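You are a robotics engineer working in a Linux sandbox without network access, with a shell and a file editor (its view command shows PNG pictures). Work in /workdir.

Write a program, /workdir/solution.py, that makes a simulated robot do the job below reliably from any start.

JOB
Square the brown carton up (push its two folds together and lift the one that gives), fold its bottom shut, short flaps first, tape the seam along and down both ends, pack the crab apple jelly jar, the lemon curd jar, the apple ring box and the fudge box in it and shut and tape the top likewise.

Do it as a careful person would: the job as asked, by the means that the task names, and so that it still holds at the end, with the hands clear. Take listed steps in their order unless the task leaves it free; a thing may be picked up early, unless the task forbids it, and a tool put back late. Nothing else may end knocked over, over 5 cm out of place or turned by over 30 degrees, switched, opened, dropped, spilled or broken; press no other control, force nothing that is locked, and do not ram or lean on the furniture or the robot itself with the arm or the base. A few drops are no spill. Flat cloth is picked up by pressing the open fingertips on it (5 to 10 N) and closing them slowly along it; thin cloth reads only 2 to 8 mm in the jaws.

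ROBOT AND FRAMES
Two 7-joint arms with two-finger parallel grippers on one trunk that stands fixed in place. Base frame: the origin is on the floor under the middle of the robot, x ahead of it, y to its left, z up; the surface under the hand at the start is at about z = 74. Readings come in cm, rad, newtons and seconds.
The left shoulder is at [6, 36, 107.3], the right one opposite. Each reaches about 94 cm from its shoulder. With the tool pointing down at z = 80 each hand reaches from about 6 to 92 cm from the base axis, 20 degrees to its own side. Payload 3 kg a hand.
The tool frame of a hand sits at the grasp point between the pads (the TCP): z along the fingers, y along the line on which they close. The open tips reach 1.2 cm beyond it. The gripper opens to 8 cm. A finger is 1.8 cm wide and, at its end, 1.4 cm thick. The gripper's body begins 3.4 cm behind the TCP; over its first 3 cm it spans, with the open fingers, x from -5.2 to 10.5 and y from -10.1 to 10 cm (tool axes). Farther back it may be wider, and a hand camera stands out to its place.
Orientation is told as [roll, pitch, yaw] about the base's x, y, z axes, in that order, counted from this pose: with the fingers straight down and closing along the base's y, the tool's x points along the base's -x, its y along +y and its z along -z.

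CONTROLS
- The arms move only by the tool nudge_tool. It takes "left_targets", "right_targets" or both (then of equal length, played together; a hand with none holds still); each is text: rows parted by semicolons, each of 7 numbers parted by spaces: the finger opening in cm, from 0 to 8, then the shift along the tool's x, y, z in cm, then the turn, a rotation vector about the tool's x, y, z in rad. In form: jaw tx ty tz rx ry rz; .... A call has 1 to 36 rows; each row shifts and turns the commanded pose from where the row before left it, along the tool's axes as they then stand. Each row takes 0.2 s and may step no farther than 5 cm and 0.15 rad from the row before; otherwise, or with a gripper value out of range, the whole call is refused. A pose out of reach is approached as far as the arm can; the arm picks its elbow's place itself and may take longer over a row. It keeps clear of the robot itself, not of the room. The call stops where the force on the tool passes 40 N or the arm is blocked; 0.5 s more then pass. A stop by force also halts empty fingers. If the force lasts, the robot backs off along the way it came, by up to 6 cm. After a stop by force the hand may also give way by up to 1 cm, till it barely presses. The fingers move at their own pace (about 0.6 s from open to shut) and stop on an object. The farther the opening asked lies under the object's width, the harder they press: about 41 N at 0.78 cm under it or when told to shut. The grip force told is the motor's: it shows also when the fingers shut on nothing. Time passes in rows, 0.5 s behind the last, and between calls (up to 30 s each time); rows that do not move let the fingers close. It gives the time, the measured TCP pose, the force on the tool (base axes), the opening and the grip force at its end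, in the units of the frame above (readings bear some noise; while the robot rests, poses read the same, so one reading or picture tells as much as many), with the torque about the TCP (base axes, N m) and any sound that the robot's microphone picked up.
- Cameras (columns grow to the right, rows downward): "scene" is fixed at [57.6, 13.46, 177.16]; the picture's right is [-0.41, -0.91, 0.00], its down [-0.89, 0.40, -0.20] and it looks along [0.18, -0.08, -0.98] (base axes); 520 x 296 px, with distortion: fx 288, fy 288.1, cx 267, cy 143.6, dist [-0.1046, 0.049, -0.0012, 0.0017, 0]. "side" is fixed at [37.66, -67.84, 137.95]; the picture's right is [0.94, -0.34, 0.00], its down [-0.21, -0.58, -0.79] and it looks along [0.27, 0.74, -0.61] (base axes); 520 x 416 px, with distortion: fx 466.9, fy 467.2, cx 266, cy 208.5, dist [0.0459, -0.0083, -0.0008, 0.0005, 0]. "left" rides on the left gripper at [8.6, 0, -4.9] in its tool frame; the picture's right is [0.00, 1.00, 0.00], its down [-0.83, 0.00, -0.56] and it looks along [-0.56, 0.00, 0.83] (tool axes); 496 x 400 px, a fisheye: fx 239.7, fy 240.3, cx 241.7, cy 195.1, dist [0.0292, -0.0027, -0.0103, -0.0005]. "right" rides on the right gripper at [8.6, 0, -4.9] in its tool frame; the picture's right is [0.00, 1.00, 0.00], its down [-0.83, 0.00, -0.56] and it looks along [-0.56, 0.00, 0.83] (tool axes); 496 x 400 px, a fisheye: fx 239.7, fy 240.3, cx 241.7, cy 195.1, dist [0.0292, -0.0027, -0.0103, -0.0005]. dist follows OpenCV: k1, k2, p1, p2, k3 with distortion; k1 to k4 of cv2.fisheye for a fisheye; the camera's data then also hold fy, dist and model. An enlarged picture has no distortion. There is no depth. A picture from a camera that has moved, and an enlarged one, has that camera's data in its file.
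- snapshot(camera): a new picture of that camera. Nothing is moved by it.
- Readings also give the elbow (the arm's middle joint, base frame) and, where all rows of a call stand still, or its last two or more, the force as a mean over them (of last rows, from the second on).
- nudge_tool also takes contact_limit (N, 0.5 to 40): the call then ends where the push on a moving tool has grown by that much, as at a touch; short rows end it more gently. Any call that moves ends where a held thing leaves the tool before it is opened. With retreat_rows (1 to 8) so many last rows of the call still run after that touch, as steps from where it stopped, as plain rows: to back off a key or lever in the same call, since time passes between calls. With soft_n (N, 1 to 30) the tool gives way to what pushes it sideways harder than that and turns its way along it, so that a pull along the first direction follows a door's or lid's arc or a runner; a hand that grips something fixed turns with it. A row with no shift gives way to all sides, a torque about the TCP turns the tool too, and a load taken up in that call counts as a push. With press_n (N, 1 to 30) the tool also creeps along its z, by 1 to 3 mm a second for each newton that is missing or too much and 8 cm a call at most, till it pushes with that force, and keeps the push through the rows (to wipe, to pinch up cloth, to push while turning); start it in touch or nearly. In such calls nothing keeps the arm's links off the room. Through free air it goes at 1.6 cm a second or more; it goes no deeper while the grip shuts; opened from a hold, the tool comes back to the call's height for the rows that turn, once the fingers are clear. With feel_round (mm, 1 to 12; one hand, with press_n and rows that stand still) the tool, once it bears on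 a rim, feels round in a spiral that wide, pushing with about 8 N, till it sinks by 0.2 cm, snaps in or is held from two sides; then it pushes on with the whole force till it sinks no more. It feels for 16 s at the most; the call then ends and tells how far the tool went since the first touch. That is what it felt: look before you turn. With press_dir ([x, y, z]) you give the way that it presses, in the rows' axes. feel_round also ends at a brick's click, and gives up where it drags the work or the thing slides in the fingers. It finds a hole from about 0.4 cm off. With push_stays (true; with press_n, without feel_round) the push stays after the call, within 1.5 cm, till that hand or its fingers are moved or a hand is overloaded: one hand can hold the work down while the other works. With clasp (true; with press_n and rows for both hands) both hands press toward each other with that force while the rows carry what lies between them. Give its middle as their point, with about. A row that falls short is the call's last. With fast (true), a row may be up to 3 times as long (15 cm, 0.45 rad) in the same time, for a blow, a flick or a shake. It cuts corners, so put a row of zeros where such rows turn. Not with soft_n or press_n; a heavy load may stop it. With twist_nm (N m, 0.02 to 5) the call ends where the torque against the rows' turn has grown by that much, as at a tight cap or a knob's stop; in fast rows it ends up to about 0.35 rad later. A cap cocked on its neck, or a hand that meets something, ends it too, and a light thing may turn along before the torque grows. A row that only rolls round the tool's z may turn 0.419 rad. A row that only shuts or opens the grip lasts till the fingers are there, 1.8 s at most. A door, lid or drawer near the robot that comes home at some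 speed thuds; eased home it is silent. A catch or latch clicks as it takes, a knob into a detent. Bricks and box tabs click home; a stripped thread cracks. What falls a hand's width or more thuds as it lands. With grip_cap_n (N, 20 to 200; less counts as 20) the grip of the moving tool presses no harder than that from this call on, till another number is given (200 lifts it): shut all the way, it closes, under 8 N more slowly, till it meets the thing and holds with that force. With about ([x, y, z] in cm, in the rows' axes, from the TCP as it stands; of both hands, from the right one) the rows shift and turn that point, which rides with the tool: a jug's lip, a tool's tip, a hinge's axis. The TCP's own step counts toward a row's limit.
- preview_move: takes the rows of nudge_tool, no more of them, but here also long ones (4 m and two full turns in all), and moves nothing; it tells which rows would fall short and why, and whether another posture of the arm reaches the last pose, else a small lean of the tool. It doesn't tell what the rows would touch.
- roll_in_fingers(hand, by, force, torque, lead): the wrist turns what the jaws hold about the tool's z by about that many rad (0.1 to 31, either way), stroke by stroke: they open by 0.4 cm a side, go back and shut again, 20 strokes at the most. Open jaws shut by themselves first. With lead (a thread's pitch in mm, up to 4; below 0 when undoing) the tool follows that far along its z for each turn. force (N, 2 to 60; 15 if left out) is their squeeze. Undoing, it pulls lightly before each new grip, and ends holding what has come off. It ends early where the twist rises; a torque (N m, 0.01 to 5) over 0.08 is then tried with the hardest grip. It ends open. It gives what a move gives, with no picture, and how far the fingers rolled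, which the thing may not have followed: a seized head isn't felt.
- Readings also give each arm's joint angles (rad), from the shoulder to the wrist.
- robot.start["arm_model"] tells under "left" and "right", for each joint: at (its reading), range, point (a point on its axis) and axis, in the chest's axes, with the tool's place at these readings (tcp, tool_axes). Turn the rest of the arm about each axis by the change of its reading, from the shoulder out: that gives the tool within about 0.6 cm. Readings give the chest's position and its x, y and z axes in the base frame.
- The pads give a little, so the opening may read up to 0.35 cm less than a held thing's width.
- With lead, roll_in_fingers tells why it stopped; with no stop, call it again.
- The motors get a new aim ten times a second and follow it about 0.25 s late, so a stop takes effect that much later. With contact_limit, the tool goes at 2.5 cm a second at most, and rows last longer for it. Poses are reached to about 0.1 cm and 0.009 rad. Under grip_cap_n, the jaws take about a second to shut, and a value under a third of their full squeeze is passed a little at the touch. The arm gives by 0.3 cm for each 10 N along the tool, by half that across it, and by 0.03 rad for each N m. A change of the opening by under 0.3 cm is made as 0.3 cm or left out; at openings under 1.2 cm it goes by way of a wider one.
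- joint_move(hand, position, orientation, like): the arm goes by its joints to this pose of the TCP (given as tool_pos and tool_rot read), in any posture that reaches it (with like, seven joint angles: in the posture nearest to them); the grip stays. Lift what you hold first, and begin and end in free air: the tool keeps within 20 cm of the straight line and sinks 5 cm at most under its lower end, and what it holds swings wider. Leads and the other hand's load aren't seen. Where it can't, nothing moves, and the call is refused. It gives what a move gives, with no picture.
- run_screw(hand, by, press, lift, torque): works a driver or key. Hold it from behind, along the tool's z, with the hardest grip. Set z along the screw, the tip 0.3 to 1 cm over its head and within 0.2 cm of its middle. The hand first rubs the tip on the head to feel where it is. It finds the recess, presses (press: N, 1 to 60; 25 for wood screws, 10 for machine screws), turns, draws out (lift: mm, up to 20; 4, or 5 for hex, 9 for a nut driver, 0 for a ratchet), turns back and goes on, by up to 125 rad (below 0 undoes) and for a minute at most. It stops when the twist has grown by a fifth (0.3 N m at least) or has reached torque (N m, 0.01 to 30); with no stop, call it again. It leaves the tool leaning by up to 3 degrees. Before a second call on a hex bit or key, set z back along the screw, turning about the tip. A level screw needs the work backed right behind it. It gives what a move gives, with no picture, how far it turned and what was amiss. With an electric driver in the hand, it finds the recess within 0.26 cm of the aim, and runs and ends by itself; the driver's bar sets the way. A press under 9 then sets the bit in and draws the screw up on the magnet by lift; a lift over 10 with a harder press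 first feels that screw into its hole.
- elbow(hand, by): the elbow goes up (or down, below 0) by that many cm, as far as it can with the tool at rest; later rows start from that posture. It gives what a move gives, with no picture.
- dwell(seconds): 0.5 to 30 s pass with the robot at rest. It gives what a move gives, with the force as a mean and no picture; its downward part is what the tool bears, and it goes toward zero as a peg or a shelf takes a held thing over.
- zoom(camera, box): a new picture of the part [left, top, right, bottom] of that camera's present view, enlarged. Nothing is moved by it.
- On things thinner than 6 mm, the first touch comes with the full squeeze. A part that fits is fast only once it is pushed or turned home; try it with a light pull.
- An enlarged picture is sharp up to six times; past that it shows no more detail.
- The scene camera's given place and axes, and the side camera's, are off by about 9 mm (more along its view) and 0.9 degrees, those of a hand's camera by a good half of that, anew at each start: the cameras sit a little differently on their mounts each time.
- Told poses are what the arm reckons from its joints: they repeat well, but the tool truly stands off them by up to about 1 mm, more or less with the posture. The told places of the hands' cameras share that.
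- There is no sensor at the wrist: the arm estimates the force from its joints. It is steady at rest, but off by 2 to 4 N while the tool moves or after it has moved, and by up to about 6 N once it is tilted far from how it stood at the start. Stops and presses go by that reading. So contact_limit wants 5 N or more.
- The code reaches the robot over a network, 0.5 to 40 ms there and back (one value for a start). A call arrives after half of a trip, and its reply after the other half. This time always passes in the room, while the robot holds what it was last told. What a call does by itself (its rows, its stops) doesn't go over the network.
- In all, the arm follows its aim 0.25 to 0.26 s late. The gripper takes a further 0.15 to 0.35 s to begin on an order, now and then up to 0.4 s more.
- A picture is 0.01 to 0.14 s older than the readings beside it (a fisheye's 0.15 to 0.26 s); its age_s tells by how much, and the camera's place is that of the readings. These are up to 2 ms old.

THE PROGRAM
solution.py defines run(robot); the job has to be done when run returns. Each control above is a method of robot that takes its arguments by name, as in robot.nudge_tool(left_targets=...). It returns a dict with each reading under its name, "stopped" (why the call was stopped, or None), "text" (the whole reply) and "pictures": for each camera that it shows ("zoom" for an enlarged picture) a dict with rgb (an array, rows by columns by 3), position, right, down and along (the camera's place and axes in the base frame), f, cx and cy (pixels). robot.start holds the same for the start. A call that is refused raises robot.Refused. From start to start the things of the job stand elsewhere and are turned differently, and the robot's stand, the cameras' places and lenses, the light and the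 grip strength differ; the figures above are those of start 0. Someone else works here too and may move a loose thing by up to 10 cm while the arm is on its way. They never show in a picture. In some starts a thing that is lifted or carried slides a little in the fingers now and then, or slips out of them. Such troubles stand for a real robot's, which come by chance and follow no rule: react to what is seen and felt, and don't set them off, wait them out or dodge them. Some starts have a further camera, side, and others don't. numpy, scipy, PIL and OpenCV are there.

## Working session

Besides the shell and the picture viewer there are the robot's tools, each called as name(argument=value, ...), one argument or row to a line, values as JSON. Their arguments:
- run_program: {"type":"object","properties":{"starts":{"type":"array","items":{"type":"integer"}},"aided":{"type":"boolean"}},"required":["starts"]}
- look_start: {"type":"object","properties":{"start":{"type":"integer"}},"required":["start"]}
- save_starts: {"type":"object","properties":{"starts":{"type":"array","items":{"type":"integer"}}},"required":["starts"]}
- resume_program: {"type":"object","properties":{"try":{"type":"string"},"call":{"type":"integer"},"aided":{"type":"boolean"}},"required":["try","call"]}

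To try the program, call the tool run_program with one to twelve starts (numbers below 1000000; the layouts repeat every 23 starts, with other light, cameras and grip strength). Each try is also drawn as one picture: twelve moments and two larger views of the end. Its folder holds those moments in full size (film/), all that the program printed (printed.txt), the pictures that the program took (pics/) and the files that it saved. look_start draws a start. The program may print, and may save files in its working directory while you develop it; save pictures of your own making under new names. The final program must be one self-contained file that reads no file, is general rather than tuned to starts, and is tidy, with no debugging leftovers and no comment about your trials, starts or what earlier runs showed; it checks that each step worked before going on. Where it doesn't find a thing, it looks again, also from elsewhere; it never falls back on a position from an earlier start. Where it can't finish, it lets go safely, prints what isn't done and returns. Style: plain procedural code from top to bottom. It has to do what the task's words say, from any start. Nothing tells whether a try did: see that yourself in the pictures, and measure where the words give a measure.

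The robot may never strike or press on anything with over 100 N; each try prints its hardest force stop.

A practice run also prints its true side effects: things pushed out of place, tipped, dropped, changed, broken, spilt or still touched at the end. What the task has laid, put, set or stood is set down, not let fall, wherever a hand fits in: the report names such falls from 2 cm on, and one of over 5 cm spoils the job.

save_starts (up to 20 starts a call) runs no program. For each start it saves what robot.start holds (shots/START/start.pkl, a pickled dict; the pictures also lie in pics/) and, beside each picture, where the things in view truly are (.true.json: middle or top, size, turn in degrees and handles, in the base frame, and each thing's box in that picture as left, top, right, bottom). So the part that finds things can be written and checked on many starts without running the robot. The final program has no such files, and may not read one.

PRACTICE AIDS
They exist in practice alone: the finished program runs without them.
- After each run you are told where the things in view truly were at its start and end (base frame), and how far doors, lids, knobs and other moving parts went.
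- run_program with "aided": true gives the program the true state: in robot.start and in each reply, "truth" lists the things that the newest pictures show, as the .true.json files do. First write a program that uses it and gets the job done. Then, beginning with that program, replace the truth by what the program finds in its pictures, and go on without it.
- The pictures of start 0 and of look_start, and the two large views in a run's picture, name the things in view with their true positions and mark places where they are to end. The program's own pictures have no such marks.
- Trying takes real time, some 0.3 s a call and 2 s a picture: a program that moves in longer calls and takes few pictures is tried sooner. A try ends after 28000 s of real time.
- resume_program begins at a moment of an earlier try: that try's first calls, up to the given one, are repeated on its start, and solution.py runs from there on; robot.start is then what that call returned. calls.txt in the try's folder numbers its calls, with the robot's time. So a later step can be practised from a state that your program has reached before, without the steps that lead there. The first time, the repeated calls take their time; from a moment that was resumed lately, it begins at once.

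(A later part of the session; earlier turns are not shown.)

run_program(
  starts=[101,102,103,104],
  aided=true,
)

```text
start 101: the program ran to its end; ended at 268 s after 235 calls; force stops 0; side effects: none; picture: runs/065_start101/film.png
truly, at the start (base frame, cm): brown carton middle [68.4, 6.2, 74.2], turned -87.0 degrees; crab apple jelly jar middle [72.7, 26.3, 77.1], turned 41.0 degrees; brown carton inside top [64.2, 5.9, 81.8], turned -87.0 degrees; lemon curd jar middle [61.5, -22.2, 77.1], turned 28.0 degrees; apple ring box middle [58.9, 24.0, 77.0], turned -86.0 degrees; fudge box middle [73.7, -23.5, 76.0], turned 1.0 degrees; brown carton back bottom flap middle [60.6, -9.3, 75.1], turned to 0.0 degrees (shut 90.0, open 0.0); brown carton back wall middle [69.2, -8.8, 75.1], turned to 178.0 degrees (shut 90.0, open 0.0); brown carton left bottom flap middle [60.0, 8.7, 74.8], turned to 0.0 degrees (shut 90.0, open 0.0); brown carton front bottom flap middle [59.8, 5.7, 74.2], turned to 0.0 degrees (shut 90.0, open 0.0); brown carton back top flap middle [77.8, -8.3, 75.1], turned to 0.0 degrees (shut 90.0, open 0.0); brown carton left wall middle [68.2, 9.2, 74.8], turned to 2.0 degrees (shut 90.0, open 0.0); brown carton left top flap middle [76.5, 9.6, 74.8], turned to 0.0 degrees (shut 90.0, open 0.0); red tape gun middle [75.6, 43.4, 76.9], turned 8.0 degrees
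truly, at the end (base frame, cm): brown carton middle [68.4, 6.2, 74.2], turned -87.0 degrees; crab apple jelly jar middle [72.7, 26.3, 77.1], turned 41.0 degrees; brown carton inside top [64.2, 5.9, 81.8], turned -87.0 degrees; lemon curd jar middle [61.5, -22.2, 77.1], turned 28.0 degrees; apple ring box middle [58.9, 24.0, 77.0], turned -86.0 degrees; fudge box middle [73.7, -23.5, 76.0], turned 1.0 degrees; brown carton back bottom flap middle [60.6, -9.3, 75.1], turned to 0.0 degrees (shut 90.0, open 0.0); brown carton left bottom flap middle [60.0, 8.7, 74.8], turned to 0.0 degrees (shut 90.0, open 0.0); red tape gun middle [75.6, 43.4, 76.9], turned 8.0 degrees; brown carton left wall middle [68.2, 9.2, 74.8], turned to 2.0 degrees (shut 90.0, open 0.0); brown carton back wall middle [69.2, -8.8, 75.1], turned to 178.0 degrees (shut 90.0, open 0.0); brown carton front bottom flap middle [59.8, 5.7, 74.2], turned to 0.0 degrees (shut 90.0, open 0.0); brown carton left top flap middle [76.5, 9.6, 74.8], turned to 0.0 degrees (shut 90.0, open 0.0); brown carton back top flap middle [77.8, -8.3, 75.1], turned to 0.0 degrees (shut 90.0, open 0.0); brown carton front top flap middle [77.0, 6.6, 74.2], turned to 0.0 degrees (shut 90.0, open 0.0)
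truly, parts that move: brown carton back bottom flap turns from 90 (shut) to 0 (open) degrees: 0 at the start, 0 to 0 on the way, 0 at the end; brown carton back wall turns from 90 (shut) to 0 (open) degrees: 178 at the start, 178 to 178 on the way, 178 at the end; brown carton left bottom flap turns from 90 (shut) to 0 (open) degrees: 0 at the start, 0 to 0 on the way, 0 at the end; brown carton front bottom flap turns from 90 (shut) to 0 (open) degrees: 0 at the start, 0 to 0 on the way, 0 at the end; brown carton back top flap turns from 90 (shut) to 0 (open) degrees: 0 at the start, 0 to 0 on the way, 0 at the end; brown carton left wall turns from 90 (shut) to 0 (open) degrees: 2 at the start, 2 to 2 on the way, 2 at the end; brown carton left top flap turns from 90 (shut) to 0 (open) degrees: 0 at the start, 0 to 0 on the way, 0 at the end; brown carton front top flap turns from 90 (shut) to 0 (open) degrees: 0 at the start, 0 to 0 on the way, 0 at the end
t56 Trouble: the apple ring box is not to be found
t103 Trouble: the apple ring box is not to be found
t150 Trouble: the apple ring box is not to be found
t197 Trouble: the apple ring box is not to be found
t244 Trouble: the apple ring box is not to be found
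t248 Stopped: the apple ring box cannot be moved out of the way.
t268 Not done: square the carton up, fold its bottom shut, tape its bottom, pack the fudge box, pack the apple ring box, pack the crab apple jelly jar, pack the lemon curd jar, fold its top shut, tape its top.

start 102: the program ran to its end; ended at 812 s after 316 calls; force stops 0; side effects: none; picture: runs/065_start102/film.png
truly, at the start (base frame, cm): brown carton middle [67.3, 1.0, 74.2], turned -77.0 degrees; crab apple jelly jar middle [64.2, 31.7, 77.1], turned 142.0 degrees; brown carton inside top [63.2, 0.1, 81.8], turned -77.0 degrees; lemon curd jar middle [60.4, -31.9, 77.1], turned 33.0 degrees; apple ring box middle [91.9, 22.9, 77.0], turned 94.0 degrees; fudge box middle [79.2, -31.5, 76.0], turned -68.0 degrees; brown carton right bottom flap middle [63.4, -18.4, 74.4], turned to -0.0 degrees (shut 90.0, open 0.0); brown carton back bottom flap middle [62.3, -15.5, 75.1], turned to 0.0 degrees (shut 90.0, open 0.0); brown carton right wall middle [71.4, -16.5, 74.4], turned to 2.0 degrees (shut 90.0, open 0.0); brown carton back wall middle [70.7, -13.6, 75.1], turned to 178.0 degrees (shut 90.0, open 0.0); brown carton right top flap middle [79.4, -14.6, 74.4], turned to -0.0 degrees (shut 90.0, open 0.0); brown carton back top flap middle [79.1, -11.6, 75.1], turned to 0.0 degrees (shut 90.0, open 0.0); brown carton front bottom flap middle [58.9, -0.9, 74.2], turned to 0.0 degrees (shut 90.0, open 0.0); brown carton left wall middle [66.6, 4.0, 74.8], turned to 2.0 degrees (shut 90.0, open 0.0); brown carton left bottom flap middle [58.6, 2.1, 74.8], turned to 0.0 degrees (shut 90.0, open 0.0); brown carton left top flap middle [74.7, 5.8, 74.8], turned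 to 0.0 degrees (shut 90.0, open 0.0)
truly, at the end (base frame, cm): brown carton middle [64.0, 5.5, 86.4], turned -143.0 degrees; crab apple jelly jar middle [64.2, 31.7, 77.1], turned 142.0 degrees; brown carton inside top [68.6, -0.6, 90.6], turned -143.0 degrees; lemon curd jar middle [66.0, -50.0, 77.1], turned 19.0 degrees; apple ring box middle [73.0, 60.6, 77.0], turned -180.0 degrees; fudge box middle [78.9, -49.9, 76.0], turned 0.0 degrees; brown carton right bottom flap middle [63.0, -5.1, 90.8], turned to 89.9 degrees (shut 90.0, open 0.0); brown carton right wall middle [59.8, -7.3, 86.4], turned to 87.5 degrees (shut 90.0, open 0.0); brown carton front bottom flap middle [66.3, 2.5, 91.2], turned to 90.1 degrees (shut 90.0, open 0.0); brown carton back bottom flap middle [70.4, -4.1, 91.2], turned to 90.2 degrees (shut 90.0, open 0.0); brown carton back wall middle [72.7, -7.1, 86.4], turned to 92.5 degrees (shut 90.0, open 0.0); brown carton left bottom flap middle [73.7, 3.5, 90.8], turned to 89.9 degrees (shut 90.0, open 0.0); brown carton right top flap middle [59.8, -7.2, 78.2], turned to -0.0 degrees (shut 90.0, open 0.0); brown carton left wall middle [76.9, 5.6, 86.4], turned to 87.5 degrees (shut 90.0, open 0.0); brown carton front top flap middle [64.0, 5.4, 77.8], turned to 1.2 degrees (shut 90.0, open 0.0); brown carton back top flap middle [72.6, -7.0, 77.8], turned to 2.0 degrees (shut 90.0, open 0.0)
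truly, parts that move: brown carton right bottom flap turns from 90 (shut) to 0 (open) degrees: -0 at the start, -0 to 119.8 on the way, 89.9 at the end; brown carton back bottom flap turns from 90 (shut) to 0 (open) degrees: 0 at the start, -1.5 to 90.3 on the way, 90.2 at the end; brown carton right wall turns from 90 (shut) to 0 (open) degrees: 2 at the start, 2 to 135 on the way, 87.5 at the end; brown carton back wall turns from 90 (shut) to 0 (open) degrees: 178 at the start, 45 to 178 on the way, 92.5 at the end; brown carton right top flap turns from 90 (shut) to 0 (open) degrees: -0 at the start, -0 to -0 on the way, -0 at the end; brown carton back top flap turns from 90 (shut) to 0 (open) degrees: 0 at the start, -1 to 2.2 on the way, 2 at the end; brown carton front bottom flap turns from 90 (shut) to 0 (open) degrees: 0 at the start, -1.7 to 90.3 on the way, 90.1 at the end; brown carton left wall turns from 90 (shut) to 0 (open) degrees: 2 at the start, 2 to 135 on the way, 87.5 at the end
t803 Stopped: the tape does not run along the seam and down both ends.
t812 Not done: tape its bottom, pack the fudge box, pack the apple ring box, pack the crab apple jelly jar, pack the lemon curd jar, fold its top shut, tape its top.

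start 103: the program ran to its end; ended at 716 s after 391 calls; force stops 0; side effects: none; picture: runs/065_start103/film.png
truly, at the start (base frame, cm): brown carton middle [72.7, -8.7, 74.2], turned -88.0 degrees; crab apple jelly jar middle [60.7, 6.5, 77.1], turned 118.0 degrees; brown carton inside top [68.5, -8.8, 81.8], turned -88.0 degrees; lemon curd jar middle [63.8, -41.0, 77.1], turned -127.0 degrees; apple ring box middle [85.8, 15.0, 77.0], turned 17.0 degrees; fudge box middle [83.4, -40.4, 76.0], turned -101.0 degrees; brown carton left bottom flap middle [64.4, -6.0, 74.8], turned to 0.0 degrees (shut 90.0, open 0.0); red tape gun middle [77.9, 28.8, 76.9], turned 0.0 degrees; brown carton back bottom flap middle [64.6, -24.0, 75.1], turned to 0.0 degrees (shut 90.0, open 0.0); brown carton front bottom flap middle [64.1, -9.0, 74.2], turned to 0.0 degrees (shut 90.0, open 0.0); brown carton left wall middle [72.6, -5.7, 74.8], turned to 2.0 degrees (shut 90.0, open 0.0); brown carton back wall middle [73.3, -23.6, 75.1], turned to 178.0 degrees (shut 90.0, open 0.0); brown carton left top flap middle [80.9, -5.4, 74.8], turned to 0.0 degrees (shut 90.0, open 0.0); brown carton front top flap middle [81.4, -8.4, 74.2], turned to 0.0 degrees (shut 90.0, open 0.0); brown carton back top flap middle [81.9, -23.3, 75.1], turned to 0.0 degrees (shut 90.0, open 0.0)
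truly, at the end (base frame, cm): brown carton middle [64.3, 5.7, 86.4], turned -144.0 degrees; crab apple jelly jar middle [66.5, 46.0, 77.1], turned 166.0 degrees; brown carton inside top [68.8, -0.5, 90.6], turned -144.0 degrees; lemon curd jar middle [72.1, -50.1, 77.1], turned -133.0 degrees; apple ring box middle [77.3, 52.5, 77.0], turned 0.0 degrees; fudge box middle [75.1, -62.0, 76.0], turned 180.0 degrees; brown carton right bottom flap middle [63.0, -4.8, 90.8], turned to 90.0 degrees (shut 90.0, open 0.0); brown carton right wall middle [59.8, -6.9, 86.4], turned to 87.4 degrees (shut 90.0, open 0.0); brown carton front bottom flap middle [66.5, 2.6, 91.2], turned to 90.3 degrees (shut 90.0, open 0.0); brown carton back bottom flap middle [70.5, -4.1, 91.2], turned to 90.3 degrees (shut 90.0, open 0.0); brown carton back wall middle [72.7, -7.2, 86.4], turned to 92.6 degrees (shut 90.0, open 0.0); brown carton left bottom flap middle [74.0, 3.4, 90.8], turned to 90.0 degrees (shut 90.0, open 0.0); brown carton right top flap middle [59.8, -6.9, 78.2], turned to 0.0 degrees (shut 90.0, open 0.0); brown carton left wall middle [77.2, 5.5, 86.4], turned to 87.4 degrees (shut 90.0, open 0.0); red tape gun middle [77.8, 28.8, 76.9], turned 1.0 degrees; brown carton front top flap middle [64.3, 5.6, 77.8], turned to 1.2 degrees (shut 90.0, open 0.0)
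truly, parts that move: brown carton left bottom flap turns from 90 (shut) to 0 (open) degrees: 0 at the start, 0 to 113.3 on the way, 90 at the end; brown carton back bottom flap turns from 90 (shut) to 0 (open) degrees: 0 at the start, -1.5 to 90.3 on the way, 90.3 at the end; brown carton front bottom flap turns from 90 (shut) to 0 (open) degrees: 0 at the start, -1.1 to 90.4 on the way, 90.3 at the end; brown carton left wall turns from 90 (shut) to 0 (open) degrees: 2 at the start, 2 to 135 on the way, 87.4 at the end; brown carton back wall turns from 90 (shut) to 0 (open) degrees: 178 at the start, 45 to 178 on the way, 92.6 at the end; brown carton left top flap turns from 90 (shut) to 0 (open) degrees: 0 at the start, 0 to 0 on the way, 0 at the end; brown carton front top flap turns from 90 (shut) to 0 (open) degrees: 0 at the start, -0.3 to 3.7 on the way, 1.2 at the end; brown carton back top flap turns from 90 (shut) to 0 (open) degrees: 0 at the start, -1.3 to 1.7 on the way, 1.7 at the end
t540 Trouble: the tape gun is not to be found
t614 Trouble: the tape gun is not to be found
t688 Trouble: the tape gun is not to be found
t708 Stopped: the tape does not run along the seam and down both ends.
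t716 Not done: tape its bottom, pack the fudge box, pack the apple ring box, pack the crab apple jelly jar, pack the lemon curd jar, fold its top shut, tape its top.

start 104: the program ran to its end; ended at 66 s after 56 calls; force stops 0; side effects: none; picture: runs/065_start104/film.png
truly, at the start (base frame, cm): brown carton middle [67.4, 3.3, 74.2], turned -83.0 degrees; crab apple jelly jar middle [75.8, 23.5, 77.1], turned 23.0 degrees; brown carton inside top [63.2, 2.8, 81.8], turned -83.0 degrees; lemon curd jar middle [65.6, -27.2, 77.1], turned -123.0 degrees; apple ring box middle [87.3, 23.4, 77.0], turned -167.0 degrees; fudge box middle [75.0, -30.3, 76.0], turned -118.0 degrees; brown carton back bottom flap middle [60.8, -12.6, 75.1], turned to 0.0 degrees (shut 90.0, open 0.0); brown carton back wall middle [69.3, -11.5, 75.1], turned to 178.0 degrees (shut 90.0, open 0.0); brown carton back top flap middle [77.9, -10.4, 75.1], turned to 0.0 degrees (shut 90.0, open 0.0); brown carton front bottom flap middle [58.8, 2.2, 74.2], turned to 0.0 degrees (shut 90.0, open 0.0); brown carton left bottom flap middle [58.8, 5.3, 74.8], turned to 0.0 degrees (shut 90.0, open 0.0); brown carton left wall middle [67.0, 6.3, 74.8], turned to 2.0 degrees (shut 90.0, open 0.0); brown carton front top flap middle [76.0, 4.4, 74.2], turned to 0.0 degrees (shut 90.0, open 0.0); brown carton left top flap middle [75.2, 7.4, 74.8], turned to 0.0 degrees (shut 90.0, open 0.0)
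truly, at the end (base frame, cm): brown carton middle [67.4, 3.3, 74.2], turned -83.0 degrees; crab apple jelly jar middle [75.8, 23.5, 77.1], turned 23.0 degrees; brown carton inside top [63.2, 2.8, 81.8], turned -83.0 degrees; lemon curd jar middle [65.6, -27.2, 77.1], turned -123.0 degrees; apple ring box middle [87.3, 23.4, 77.0], turned -167.0 degrees; fudge box middle [75.0, -30.3, 76.0], turned -118.0 degrees; brown carton back bottom flap middle [60.8, -12.6, 75.1], turned to 0.0 degrees (shut 90.0, open 0.0); brown carton back wall middle [69.3, -11.5, 75.1], turned to 178.0 degrees (shut 90.0, open 0.0); brown carton left bottom flap middle [58.8, 5.3, 74.8], turned to 0.0 degrees (shut 90.0, open 0.0); brown carton left wall middle [67.0, 6.3, 74.8], turned to 2.0 degrees (shut 90.0, open 0.0); red tape gun middle [82.5, 38.7, 76.9], turned -4.0 degrees; brown carton front bottom flap middle [58.8, 2.2, 74.2], turned to 0.0 degrees (shut 90.0, open 0.0); brown carton back top flap middle [77.9, -10.4, 75.1], turned to 0.0 degrees (shut 90.0, open 0.0); brown carton left top flap middle [75.2, 7.4, 74.8], turned to 0.0 degrees (shut 90.0, open 0.0)
truly, parts that move: brown carton back bottom flap turns from 90 (shut) to 0 (open) degrees: 0 at the start, 0 to 0 on the way, 0 at the end; brown carton back wall turns from 90 (shut) to 0 (open) degrees: 178 at the start, 178 to 178 on the way, 178 at the end; brown carton back top flap turns from 90 (shut) to 0 (open) degrees: 0 at the start, 0 to 0 on the way, 0 at the end; brown carton front bottom flap turns from 90 (shut) to 0 (open) degrees: 0 at the start, 0 to 0 on the way, 0 at the end; brown carton left bottom flap turns from 90 (shut) to 0 (open) degrees: 0 at the start, 0 to 0 on the way, 0 at the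 end; brown carton left wall turns from 90 (shut) to 0 (open) degrees: 2 at the start, 2 to 2 on the way, 2 at the end; brown carton front top flap turns from 90 (shut) to 0 (open) degrees: 0 at the start, 0 to 0 on the way, 0 at the end; brown carton left top flap turns from 90 (shut) to 0 (open) degrees: 0 at the start, 0 to 0 on the way, 0 at the end
t52 Stopped: the crab apple jelly jar is not to be found.
t66 Not done: square the carton up, fold its bottom shut, tape its bottom, pack the fudge box, pack the apple ring box, pack the crab apple jelly jar, pack the lemon curd jar, fold its top shut, tape its top.
```

```bash
cd /workdir; for s in 101 104; do echo == $s; cut -c1-170 runs/065_start$s/log.txt | head -12; done; echo == 102; cut -c1-200 runs/065_start102/log.txt | head -62; echo == 103; grep -A30 "^holder" runs/065_start103/log.txt | cut -c1-200 | head -24
```

```text
== 101
mount [[0.41, 0.37, 0.0, 0.47, 0.17, -0.59], [-0.1, -0.07, 0.42, -0.32, 0.51, -0.92]] merit 0.60 table [ 53. -65.  67.]
look 3 t11 flat [68.8, -1.4, 92.9, 2.0] err [0.0, -0.1, -0.0, 0.0]  
look 3 t11 gun [66.9, 40.4, 8.9] err None  
look 3 t11 fudge box [73.7, -23.6, 0.8] err [-0.0, -0.1, -0.2]  
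look 3 t11 apple ring box [59.0, 24.1, 94.0] err [0.1, 0.1, -0.0]  
look 3 t11 crab apple jelly jar [72.9, 26.8, 0.0] err [0.2, 0.5, 0.0]  
look 3 t11 lemon curd jar [61.3, -22.3, 0.0] err [-0.2, -0.1, 0.0]  
park apple ring box [60. 61.  0.] 0.6
Trouble: the apple ring box is not to be found
Trouble: the apple ring box is not to be found
Trouble: the apple ring box is not to be found
Trouble: the apple ring box is not to be found
== 104
mount [[-0.27, -0.21, -0.86, 0.2, -0.03, 0.25], [-0.37, -0.19, -1.08, 0.19, 0.17, 0.32]] merit 0.59 table [ 59. -67.  66.]
look 3 t11 flat [68.5, -4.2, 97.2, 2.0] err [0.1, -0.1, -0.3, 0.0]  
look 3 t11 gun [73.3, 37.6, -3.0] err [0.2, -0.1, 1.0]  
look 3 t11 fudge box [75.0, -30.4, 62.6] err [0.0, -0.1, 0.6]  
look 3 t11 apple ring box [87.5, 23.5, 12.0] err [0.2, 0.1, -1.0]  
Stopped: the crab apple jelly jar is not to be found.
Not done: square the carton up, fold its bottom shut, tape its bottom, pack the fudge box, pack the apple ring box, pack the crab apple jelly jar, pack the lemon curd jar
== 102
mount [[-0.12, -0.19, 0.35, -0.26, 0.01, 0.63], [0.31, -0.06, 0.46, 0.07, 0.13, 0.16]] merit 0.60 table [ 59. -72.  68.]
look 3 t11 flat [69.1, -6.3, 103.2, 2.0] err [0.2, 0.0, -0.1, 0.0]  
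look 3 t11 gun [76.5, 39.0, -2.4] err [0.2, 0.2, 1.6]  
look 3 t11 fudge box [79.4, -31.6, 110.7] err [0.2, -0.1, -1.3]  
look 3 t11 apple ring box [92.0, 23.2, 93.5] err [0.1, 0.3, -0.5]  
look 3 t11 crab apple jelly jar [64.1, 32.1, 0.0] err [-0.1, 0.4, 0.0]  
look 3 t11 lemon curd jar [60.5, -32.1, 0.0] err [0.1, -0.2, 0.0]  
park lemon curd jar [ 66. -50.   0.] 1.3
look 4 t20 lemon curd jar [60.4, -32.0, 0.0] err [-0.0, -0.1, 0.0]  
picked lemon curd jar t26 l F[1, -4, -2] d[0.01, 0.04, -0.03] g8.00 r F[4, 0, 0] d[-0.09, -0.08, -0.05] g4.92 
put lemon curd jar None [-0.01 -0.03  0.15] t33 l F[0, -3, -2] d[-0.02, 0.04, -0.01] g8.00 r F[0, 0, 0] d[-0.01, -0.03, 0.05] g4.92 
park fudge box [ 79. -50.   0.] 1.3
look 5 t40 fudge box [79.3, -31.6, -67.9] err [0.1, -0.1, 0.1]  
picked fudge box t46 l F[-1, -2, -2] d[0.0, 0.03, -0.05] g8.00 r F[2, -1, -3] d[-0.03, -0.05, 0.03] g4.33 
put fudge box None [0.04 0.02 0.18] t54 l F[-1, -2, -2] d[-0.02, 0.03, -0.03] g8.00 r F[0, -1, 0] d[0.04, 0.02, 0.08] g4.33 
park apple ring box [73. 61.  0.] 1.1
look 6 t60 apple ring box [92.0, 22.9, 94.0] err [0.1, -0.0, 0.0]  
picked apple ring box t67 l F[1, -1, 0] d[-0.02, 0.06, -0.01] g4.17 r F[2, 0, 1] d[0.02, -0.04, 0.04] g5.54 
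  stopped t76 stopped in row 6 (left hand): the force on the tool changed by as much as was asked; the commanded pose now lies on the row's line, as far along as the tool got
put apple ring box stopped in row 6 (left hand): the force on the tool changed by as much as was asked; the commanded pose now lies on the row's line, as far along as the tool got [-0.06  0.04  0.87] 
look 7 t84 lying [69.2, -6.2, 103.3, 2.1] err [0.2, 0.1, 0.0, 0.1] [0.6] 
pressing t89 l F[-3, -1, 7] d[0.09, -0.1, 0.31] g7.03 r F[-2, -1, 10] d[0.05, 0.11, 0.54] g7.10 
look 8 t98 lying [68.6, -18.8, 89.6, 2.0] err [0.2, -0.0, 0.1, -0.0] [0.57, 0.57] 
preloaded t105 l F[-3, 26, 6] d[0.39, 1.48, 0.04] g6.03 r F[1, -31, 3] d[0.09, -1.5, 0.14] g6.04 
opened t115 l F[-3, 1, 0] d[0.08, 0.11, -0.03] g6.01 r F[-2, -5, 12] d[0.16, -0.07, 0.65] g6.03 
over t124 l F[-2, -2, 1] d[0.07, -0.19, -0.01] g6.01 r F[1, -4, 9] d[0.06, -0.06, 0.54] g6.01 
look 9 t140 lying [68.5, -12.2, 90.2, 89.3] err [0.1, 0.0, 0.2, -0.0] [0.57, 0.57] 
clasped t156 l F[1, 10, 0] d[0.24, 0.72, 0.02] g5.03 r F[-2, -10, 2] d[0.09, -0.76, 0.05] g5.04 
rolled t166 l F[1, 9, -1] d[0.32, 0.62, -0.12] g5.01 r F[-1, -9, 2] d[0.12, -0.84, -0.0] g5.03 
look 10 t179 upright [68.5, -11.1, 90.1, 0.5, -0.8, -0.1, 0.7, 0.1] err [0.2, -0.0, 0.1, 0.2, -0.8, -0.2, 0.7, 0.1] [0.62, 0.05] 
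look 11 t208 upright [68.6, -0.9, 40.4, -1.1, -0.6, 0.3, 0.3, 0.8] err [0.1, -0.0, 0.6, -0.3, -0.6, 0.2, 0.3, 0.6] [0.62, 0.21] 
shorts down t234 l F[-2, -3, 10] d[-0.05, -0.2, 0.48] g8.00 r F[2, 2, 5] d[0.04, -0.06, 0.03] g8.00 
look 12 t242 upright [68.8, -0.8, 35.9, -2.9, 67.4, -2.0, 70.7, -0.9] err [0.2, -0.0, 0.3, -0.3, -0.2, -0.5, -1.1, 0.6] [0.65, 0.65] 
held t256 l F[0, -3, 1] d[0.0, -0.07, 0.1] g8.00 r F[-1, 2, 3] d[0.01, 0.01, 0.1] g7.98 
left long t269 l F[3, -5, 9] d[0.16, -0.23, 0.51] g3.99 r F[-2, 2, 4] d[-0.03, 0.02, 0.11] g8.00 
right long t292 l F[4, -6, 8] d[0.14, -0.27, 0.51] g3.99 r F[-2, 5, 12] d[-0.15, 0.25, 0.51] g4.00 
look 13 t299 upright [68.7, -0.8, 35.9, -2.4, 88.4, 52.1, 86.9, 52.2] err [0.1, -0.0, 0.3, -0.1, -0.3, -0.9, -1.8, -0.6] [0.67, 0.67] 
look 14 t318 gun [76.3, 38.6, -2.8] err [-0.0, -0.2, 1.2]  
holder t337 l F[0, -2, -4] d[-0.08, -0.02, -0.06] g2.21 r F[3, -1, 10] d[0.07, 0.05, 0.33] g4.58 
touch -0.30 [18.63362434 -3.35       -0.35      ] t353 l F[1, -1, 3] d[-0.11, 0.06, 0.36] g2.21 r F[2, 0, 10] d[0.09, 0.01, 0.28] g4.58  rip
tack t356 l F[0, -5, 2] d[-0.12, 0.02, 0.33] g2.21 r F[2, -1, 10] d[0.09, 0.01, 0.28] g4.58  rip, rip
let go t360 l F[1, -3, -5] d[-0.04, 0.02, 0.06] g2.21 r F[3, -1, -1] d[0.08, -0.1, -0.03] g4.63  snap
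steady t368 l F[2, -2, -5] d[-0.07, 0.02, 0.09] g2.21 r F[-2, 2, 13] d[0.0, 0.0, 0.0] g8.00 
near wall F [-8, -3, -4] d [-0.43, -0.05, 0.24] M [-12, 105, -12] g2.23   rip
s -13.5 F [-5, -2, -4] d [-0.39, 0.08, 0.12] M [-5, 96, 0] g2.23   rip
s -9.5 F [-2, -1, 2] d [-0.1, 0.07, 0.36] M [-7, 48, -4] g2.21   rip
s 2.5 F [-2, -3, 4] d [-0.11, 0.03, 0.21] M [-12, 93, -6] g2.21   rip, rip, rip, rip
s 8.3 F [-1, -1, 5] d [0.01, 0.02, 0.31] M [-12, -63, -2] g2.19   rip, rip, rip
s 11.0 F [1, -2, -3] d [0.0, -0.0, -0.03] M [3, -55, 14] g2.22   rip
s 14.0 F [2, -3, -3] d [0.1, 0.13, -0.12] M [-16, -71, 3] g2.25   rip
s 17.6 F [2, -4, -7] d [0.15, 0.19, -0.09] M [-17, -66, 1] g2.25   rip, rip
cut F [1, -5, -6] d [-0.02, 0.07, -0.09] M [-11, -47, -3] g2.23   snap
look 16 t446 upright [68.5, -0.8, 36.2, -2.5, 89.1, 87.5, 89.7, 86.3] err [0.1, -0.0, 0.2, -0.0, -0.9, -2.8, -0.3, -4.0] [0.59, 0.56] 
tape [66 65 65 67 67 69 66 68 70 69 69 69 68 69 70 70 68 70 70 71 12  9  6 -1
 97 96 95 95]
look 17 t461 gun [76.3, 38.3, -1.6] err [-0.0, -0.2, 1.4]  
steady t488 l F[0, -3, -5] d[-0.02, 0.02, 0.0] g2.21 r F[-4, 0, 13] d[0.0, 0.0, 0.0] g8.00 
near wall F [-7, -1, -5] d [-0.4, 0.02, 0.11] M [-7, 118, -22] g2.22  
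s -13.5 F [-8, 1, -4] d [-0.39, 0.1, 0.06] M [7, 100, -13] g2.23   rip, rip
s -9.5 F [-2, -4, 3] d [-0.05, 0.05, 0.29] M [3, 66, -20] g2.21   rip
s 2.5 F [-3, -4, 6] d [-0.06, -0.04, 0.2] M [-10, 92, -15] g2.21   rip, rip, rip, rip
s 8.3 F [-4, -3, 7] d [-0.03, -0.03, 0.3] M [-6, -71, -11] g2.21   rip, rip, rip
== 103
holder t374 l F[0, 0, -4] d[0.02, -0.16, -0.09] g2.21 r F[0, 2, 10] d[0.07, 0.1, 0.35] g4.42 
touch -0.30 [18.36056283 -3.35       -0.35      ] t390 l F[0, -2, 0] d[0.01, -0.16, 0.13] g2.21 r F[1, 1, 8] d[0.1, 0.07, 0.32] g4.43  rip
tack t393 l F[-1, -5, 1] d[-0.06, -0.14, 0.29] g2.19 r F[2, 1, 7] d[0.09, 0.07, 0.32] g4.45  rip, rip
let go t397 l F[0, -2, -9] d[-0.02, -0.24, -0.08] g2.21 r F[0, 0, -1] d[-0.02, -0.06, -0.01] g4.50  snap
steady t405 l F[0, -3, -9] d[-0.06, -0.2, -0.05] g2.21 r F[-3, -1, 12] d[0.0, 0.0, 0.0] g8.00 
near wall F [-9, -3, -6] d [-0.49, -0.01, -0.1] M [-1, 106, -20] g2.21  
s -13.5 F [-7, -3, -8] d [-0.56, -0.03, -0.07] M [1, 81, -10] g2.22   rip, rip
s -9.5 F [-3, -3, -1] d [-0.13, -0.06, 0.21] M [-2, 39, -19] g2.22   rip
s 2.5 F [-4, -2, 0] d [-0.08, -0.12, 0.15] M [-10, 60, -7] g2.22   rip, rip, rip, rip
s 8.3 F [-1, -3, 4] d [-0.06, -0.15, 0.19] M [-7, -98, 6] g2.19   rip, rip, rip
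s 11.0 F [0, -2, -6] d [0.08, -0.04, -0.11] M [-4, -78, -6] g2.21   rip
s 14.0 F [3, -2, -7] d [0.17, 0.02, -0.15] M [-1, -89, 2] g2.22   rip
s 17.6 F [2, -2, -7] d [0.19, 0.02, -0.14] M [-4, -83, 5] g2.22   rip, rip
cut F [1, -4, -10] d [0.06, -0.09, -0.17] M [-2, -73, -4] g2.22   snap
look 23 t484 upright [68.5, -0.8, 35.5, -2.6, 89.5, 90.0, 89.7, 87.5] err [-0.0, -0.0, -0.1, -0.1, -0.5, -0.3, -0.3, -2.8] [0.58, 0.57] 
tape [ 75  73  73  73  74  75  75  78  76  76  77  76  75  75  76  75  76  75
  75  74  -2   7  10   2 100  95  94  95]
Trouble: the tape gun is not to be found
look 34 t559 upright [68.5, -0.7, 35.5, -2.6, 89.1, 89.9, 89.3, 87.8] err [0.0, 0.0, -0.1, -0.1, -0.9, -0.4, -0.7, -2.5] [0.59, 0.59] 
tape [ 67  68  69  71  72  73  73  75  74  76  77  76  73  73  73  72  71  71
  71  71  22   8  15  11 101 100  99 100]
Trouble: the tape gun is not to be found
look 45 t633 upright [68.5, -0.8, 35.4, -2.6, 88.6, 89.3, 89.0, 87.6] err [0.0, -0.0, -0.2, -0.1, -1.4, -1.0, -1.0, -2.7] [0.59, 0.59] 
tape [ 68  67  68  69  70  71  71  74  74  74  75  73  73  73  73  71  71  70
```

```bash
cd /workdir && wc -l src/*.py && ls runs | tail -10
```

```text
  284 src/a_motion.py
  216 src/b2_find.py
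  221 src/b_vision.py
  613 src/c_steps.py
  113 src/dbg.py
   32 src/main.py
   13 src/t1.py
   10 src/t10.py
   14 src/t2.py
   16 src/t3.py
   16 src/t4.py
   11 src/t5.py
   12 src/t6.py
   19 src/t7.py
   19 src/t8.py
   10 src/t9.py
 1619 total
059_start24
060_start24
061_start24
062_start24
063_start24
064_start24
065_start101
065_start102
065_start103
065_start104
```

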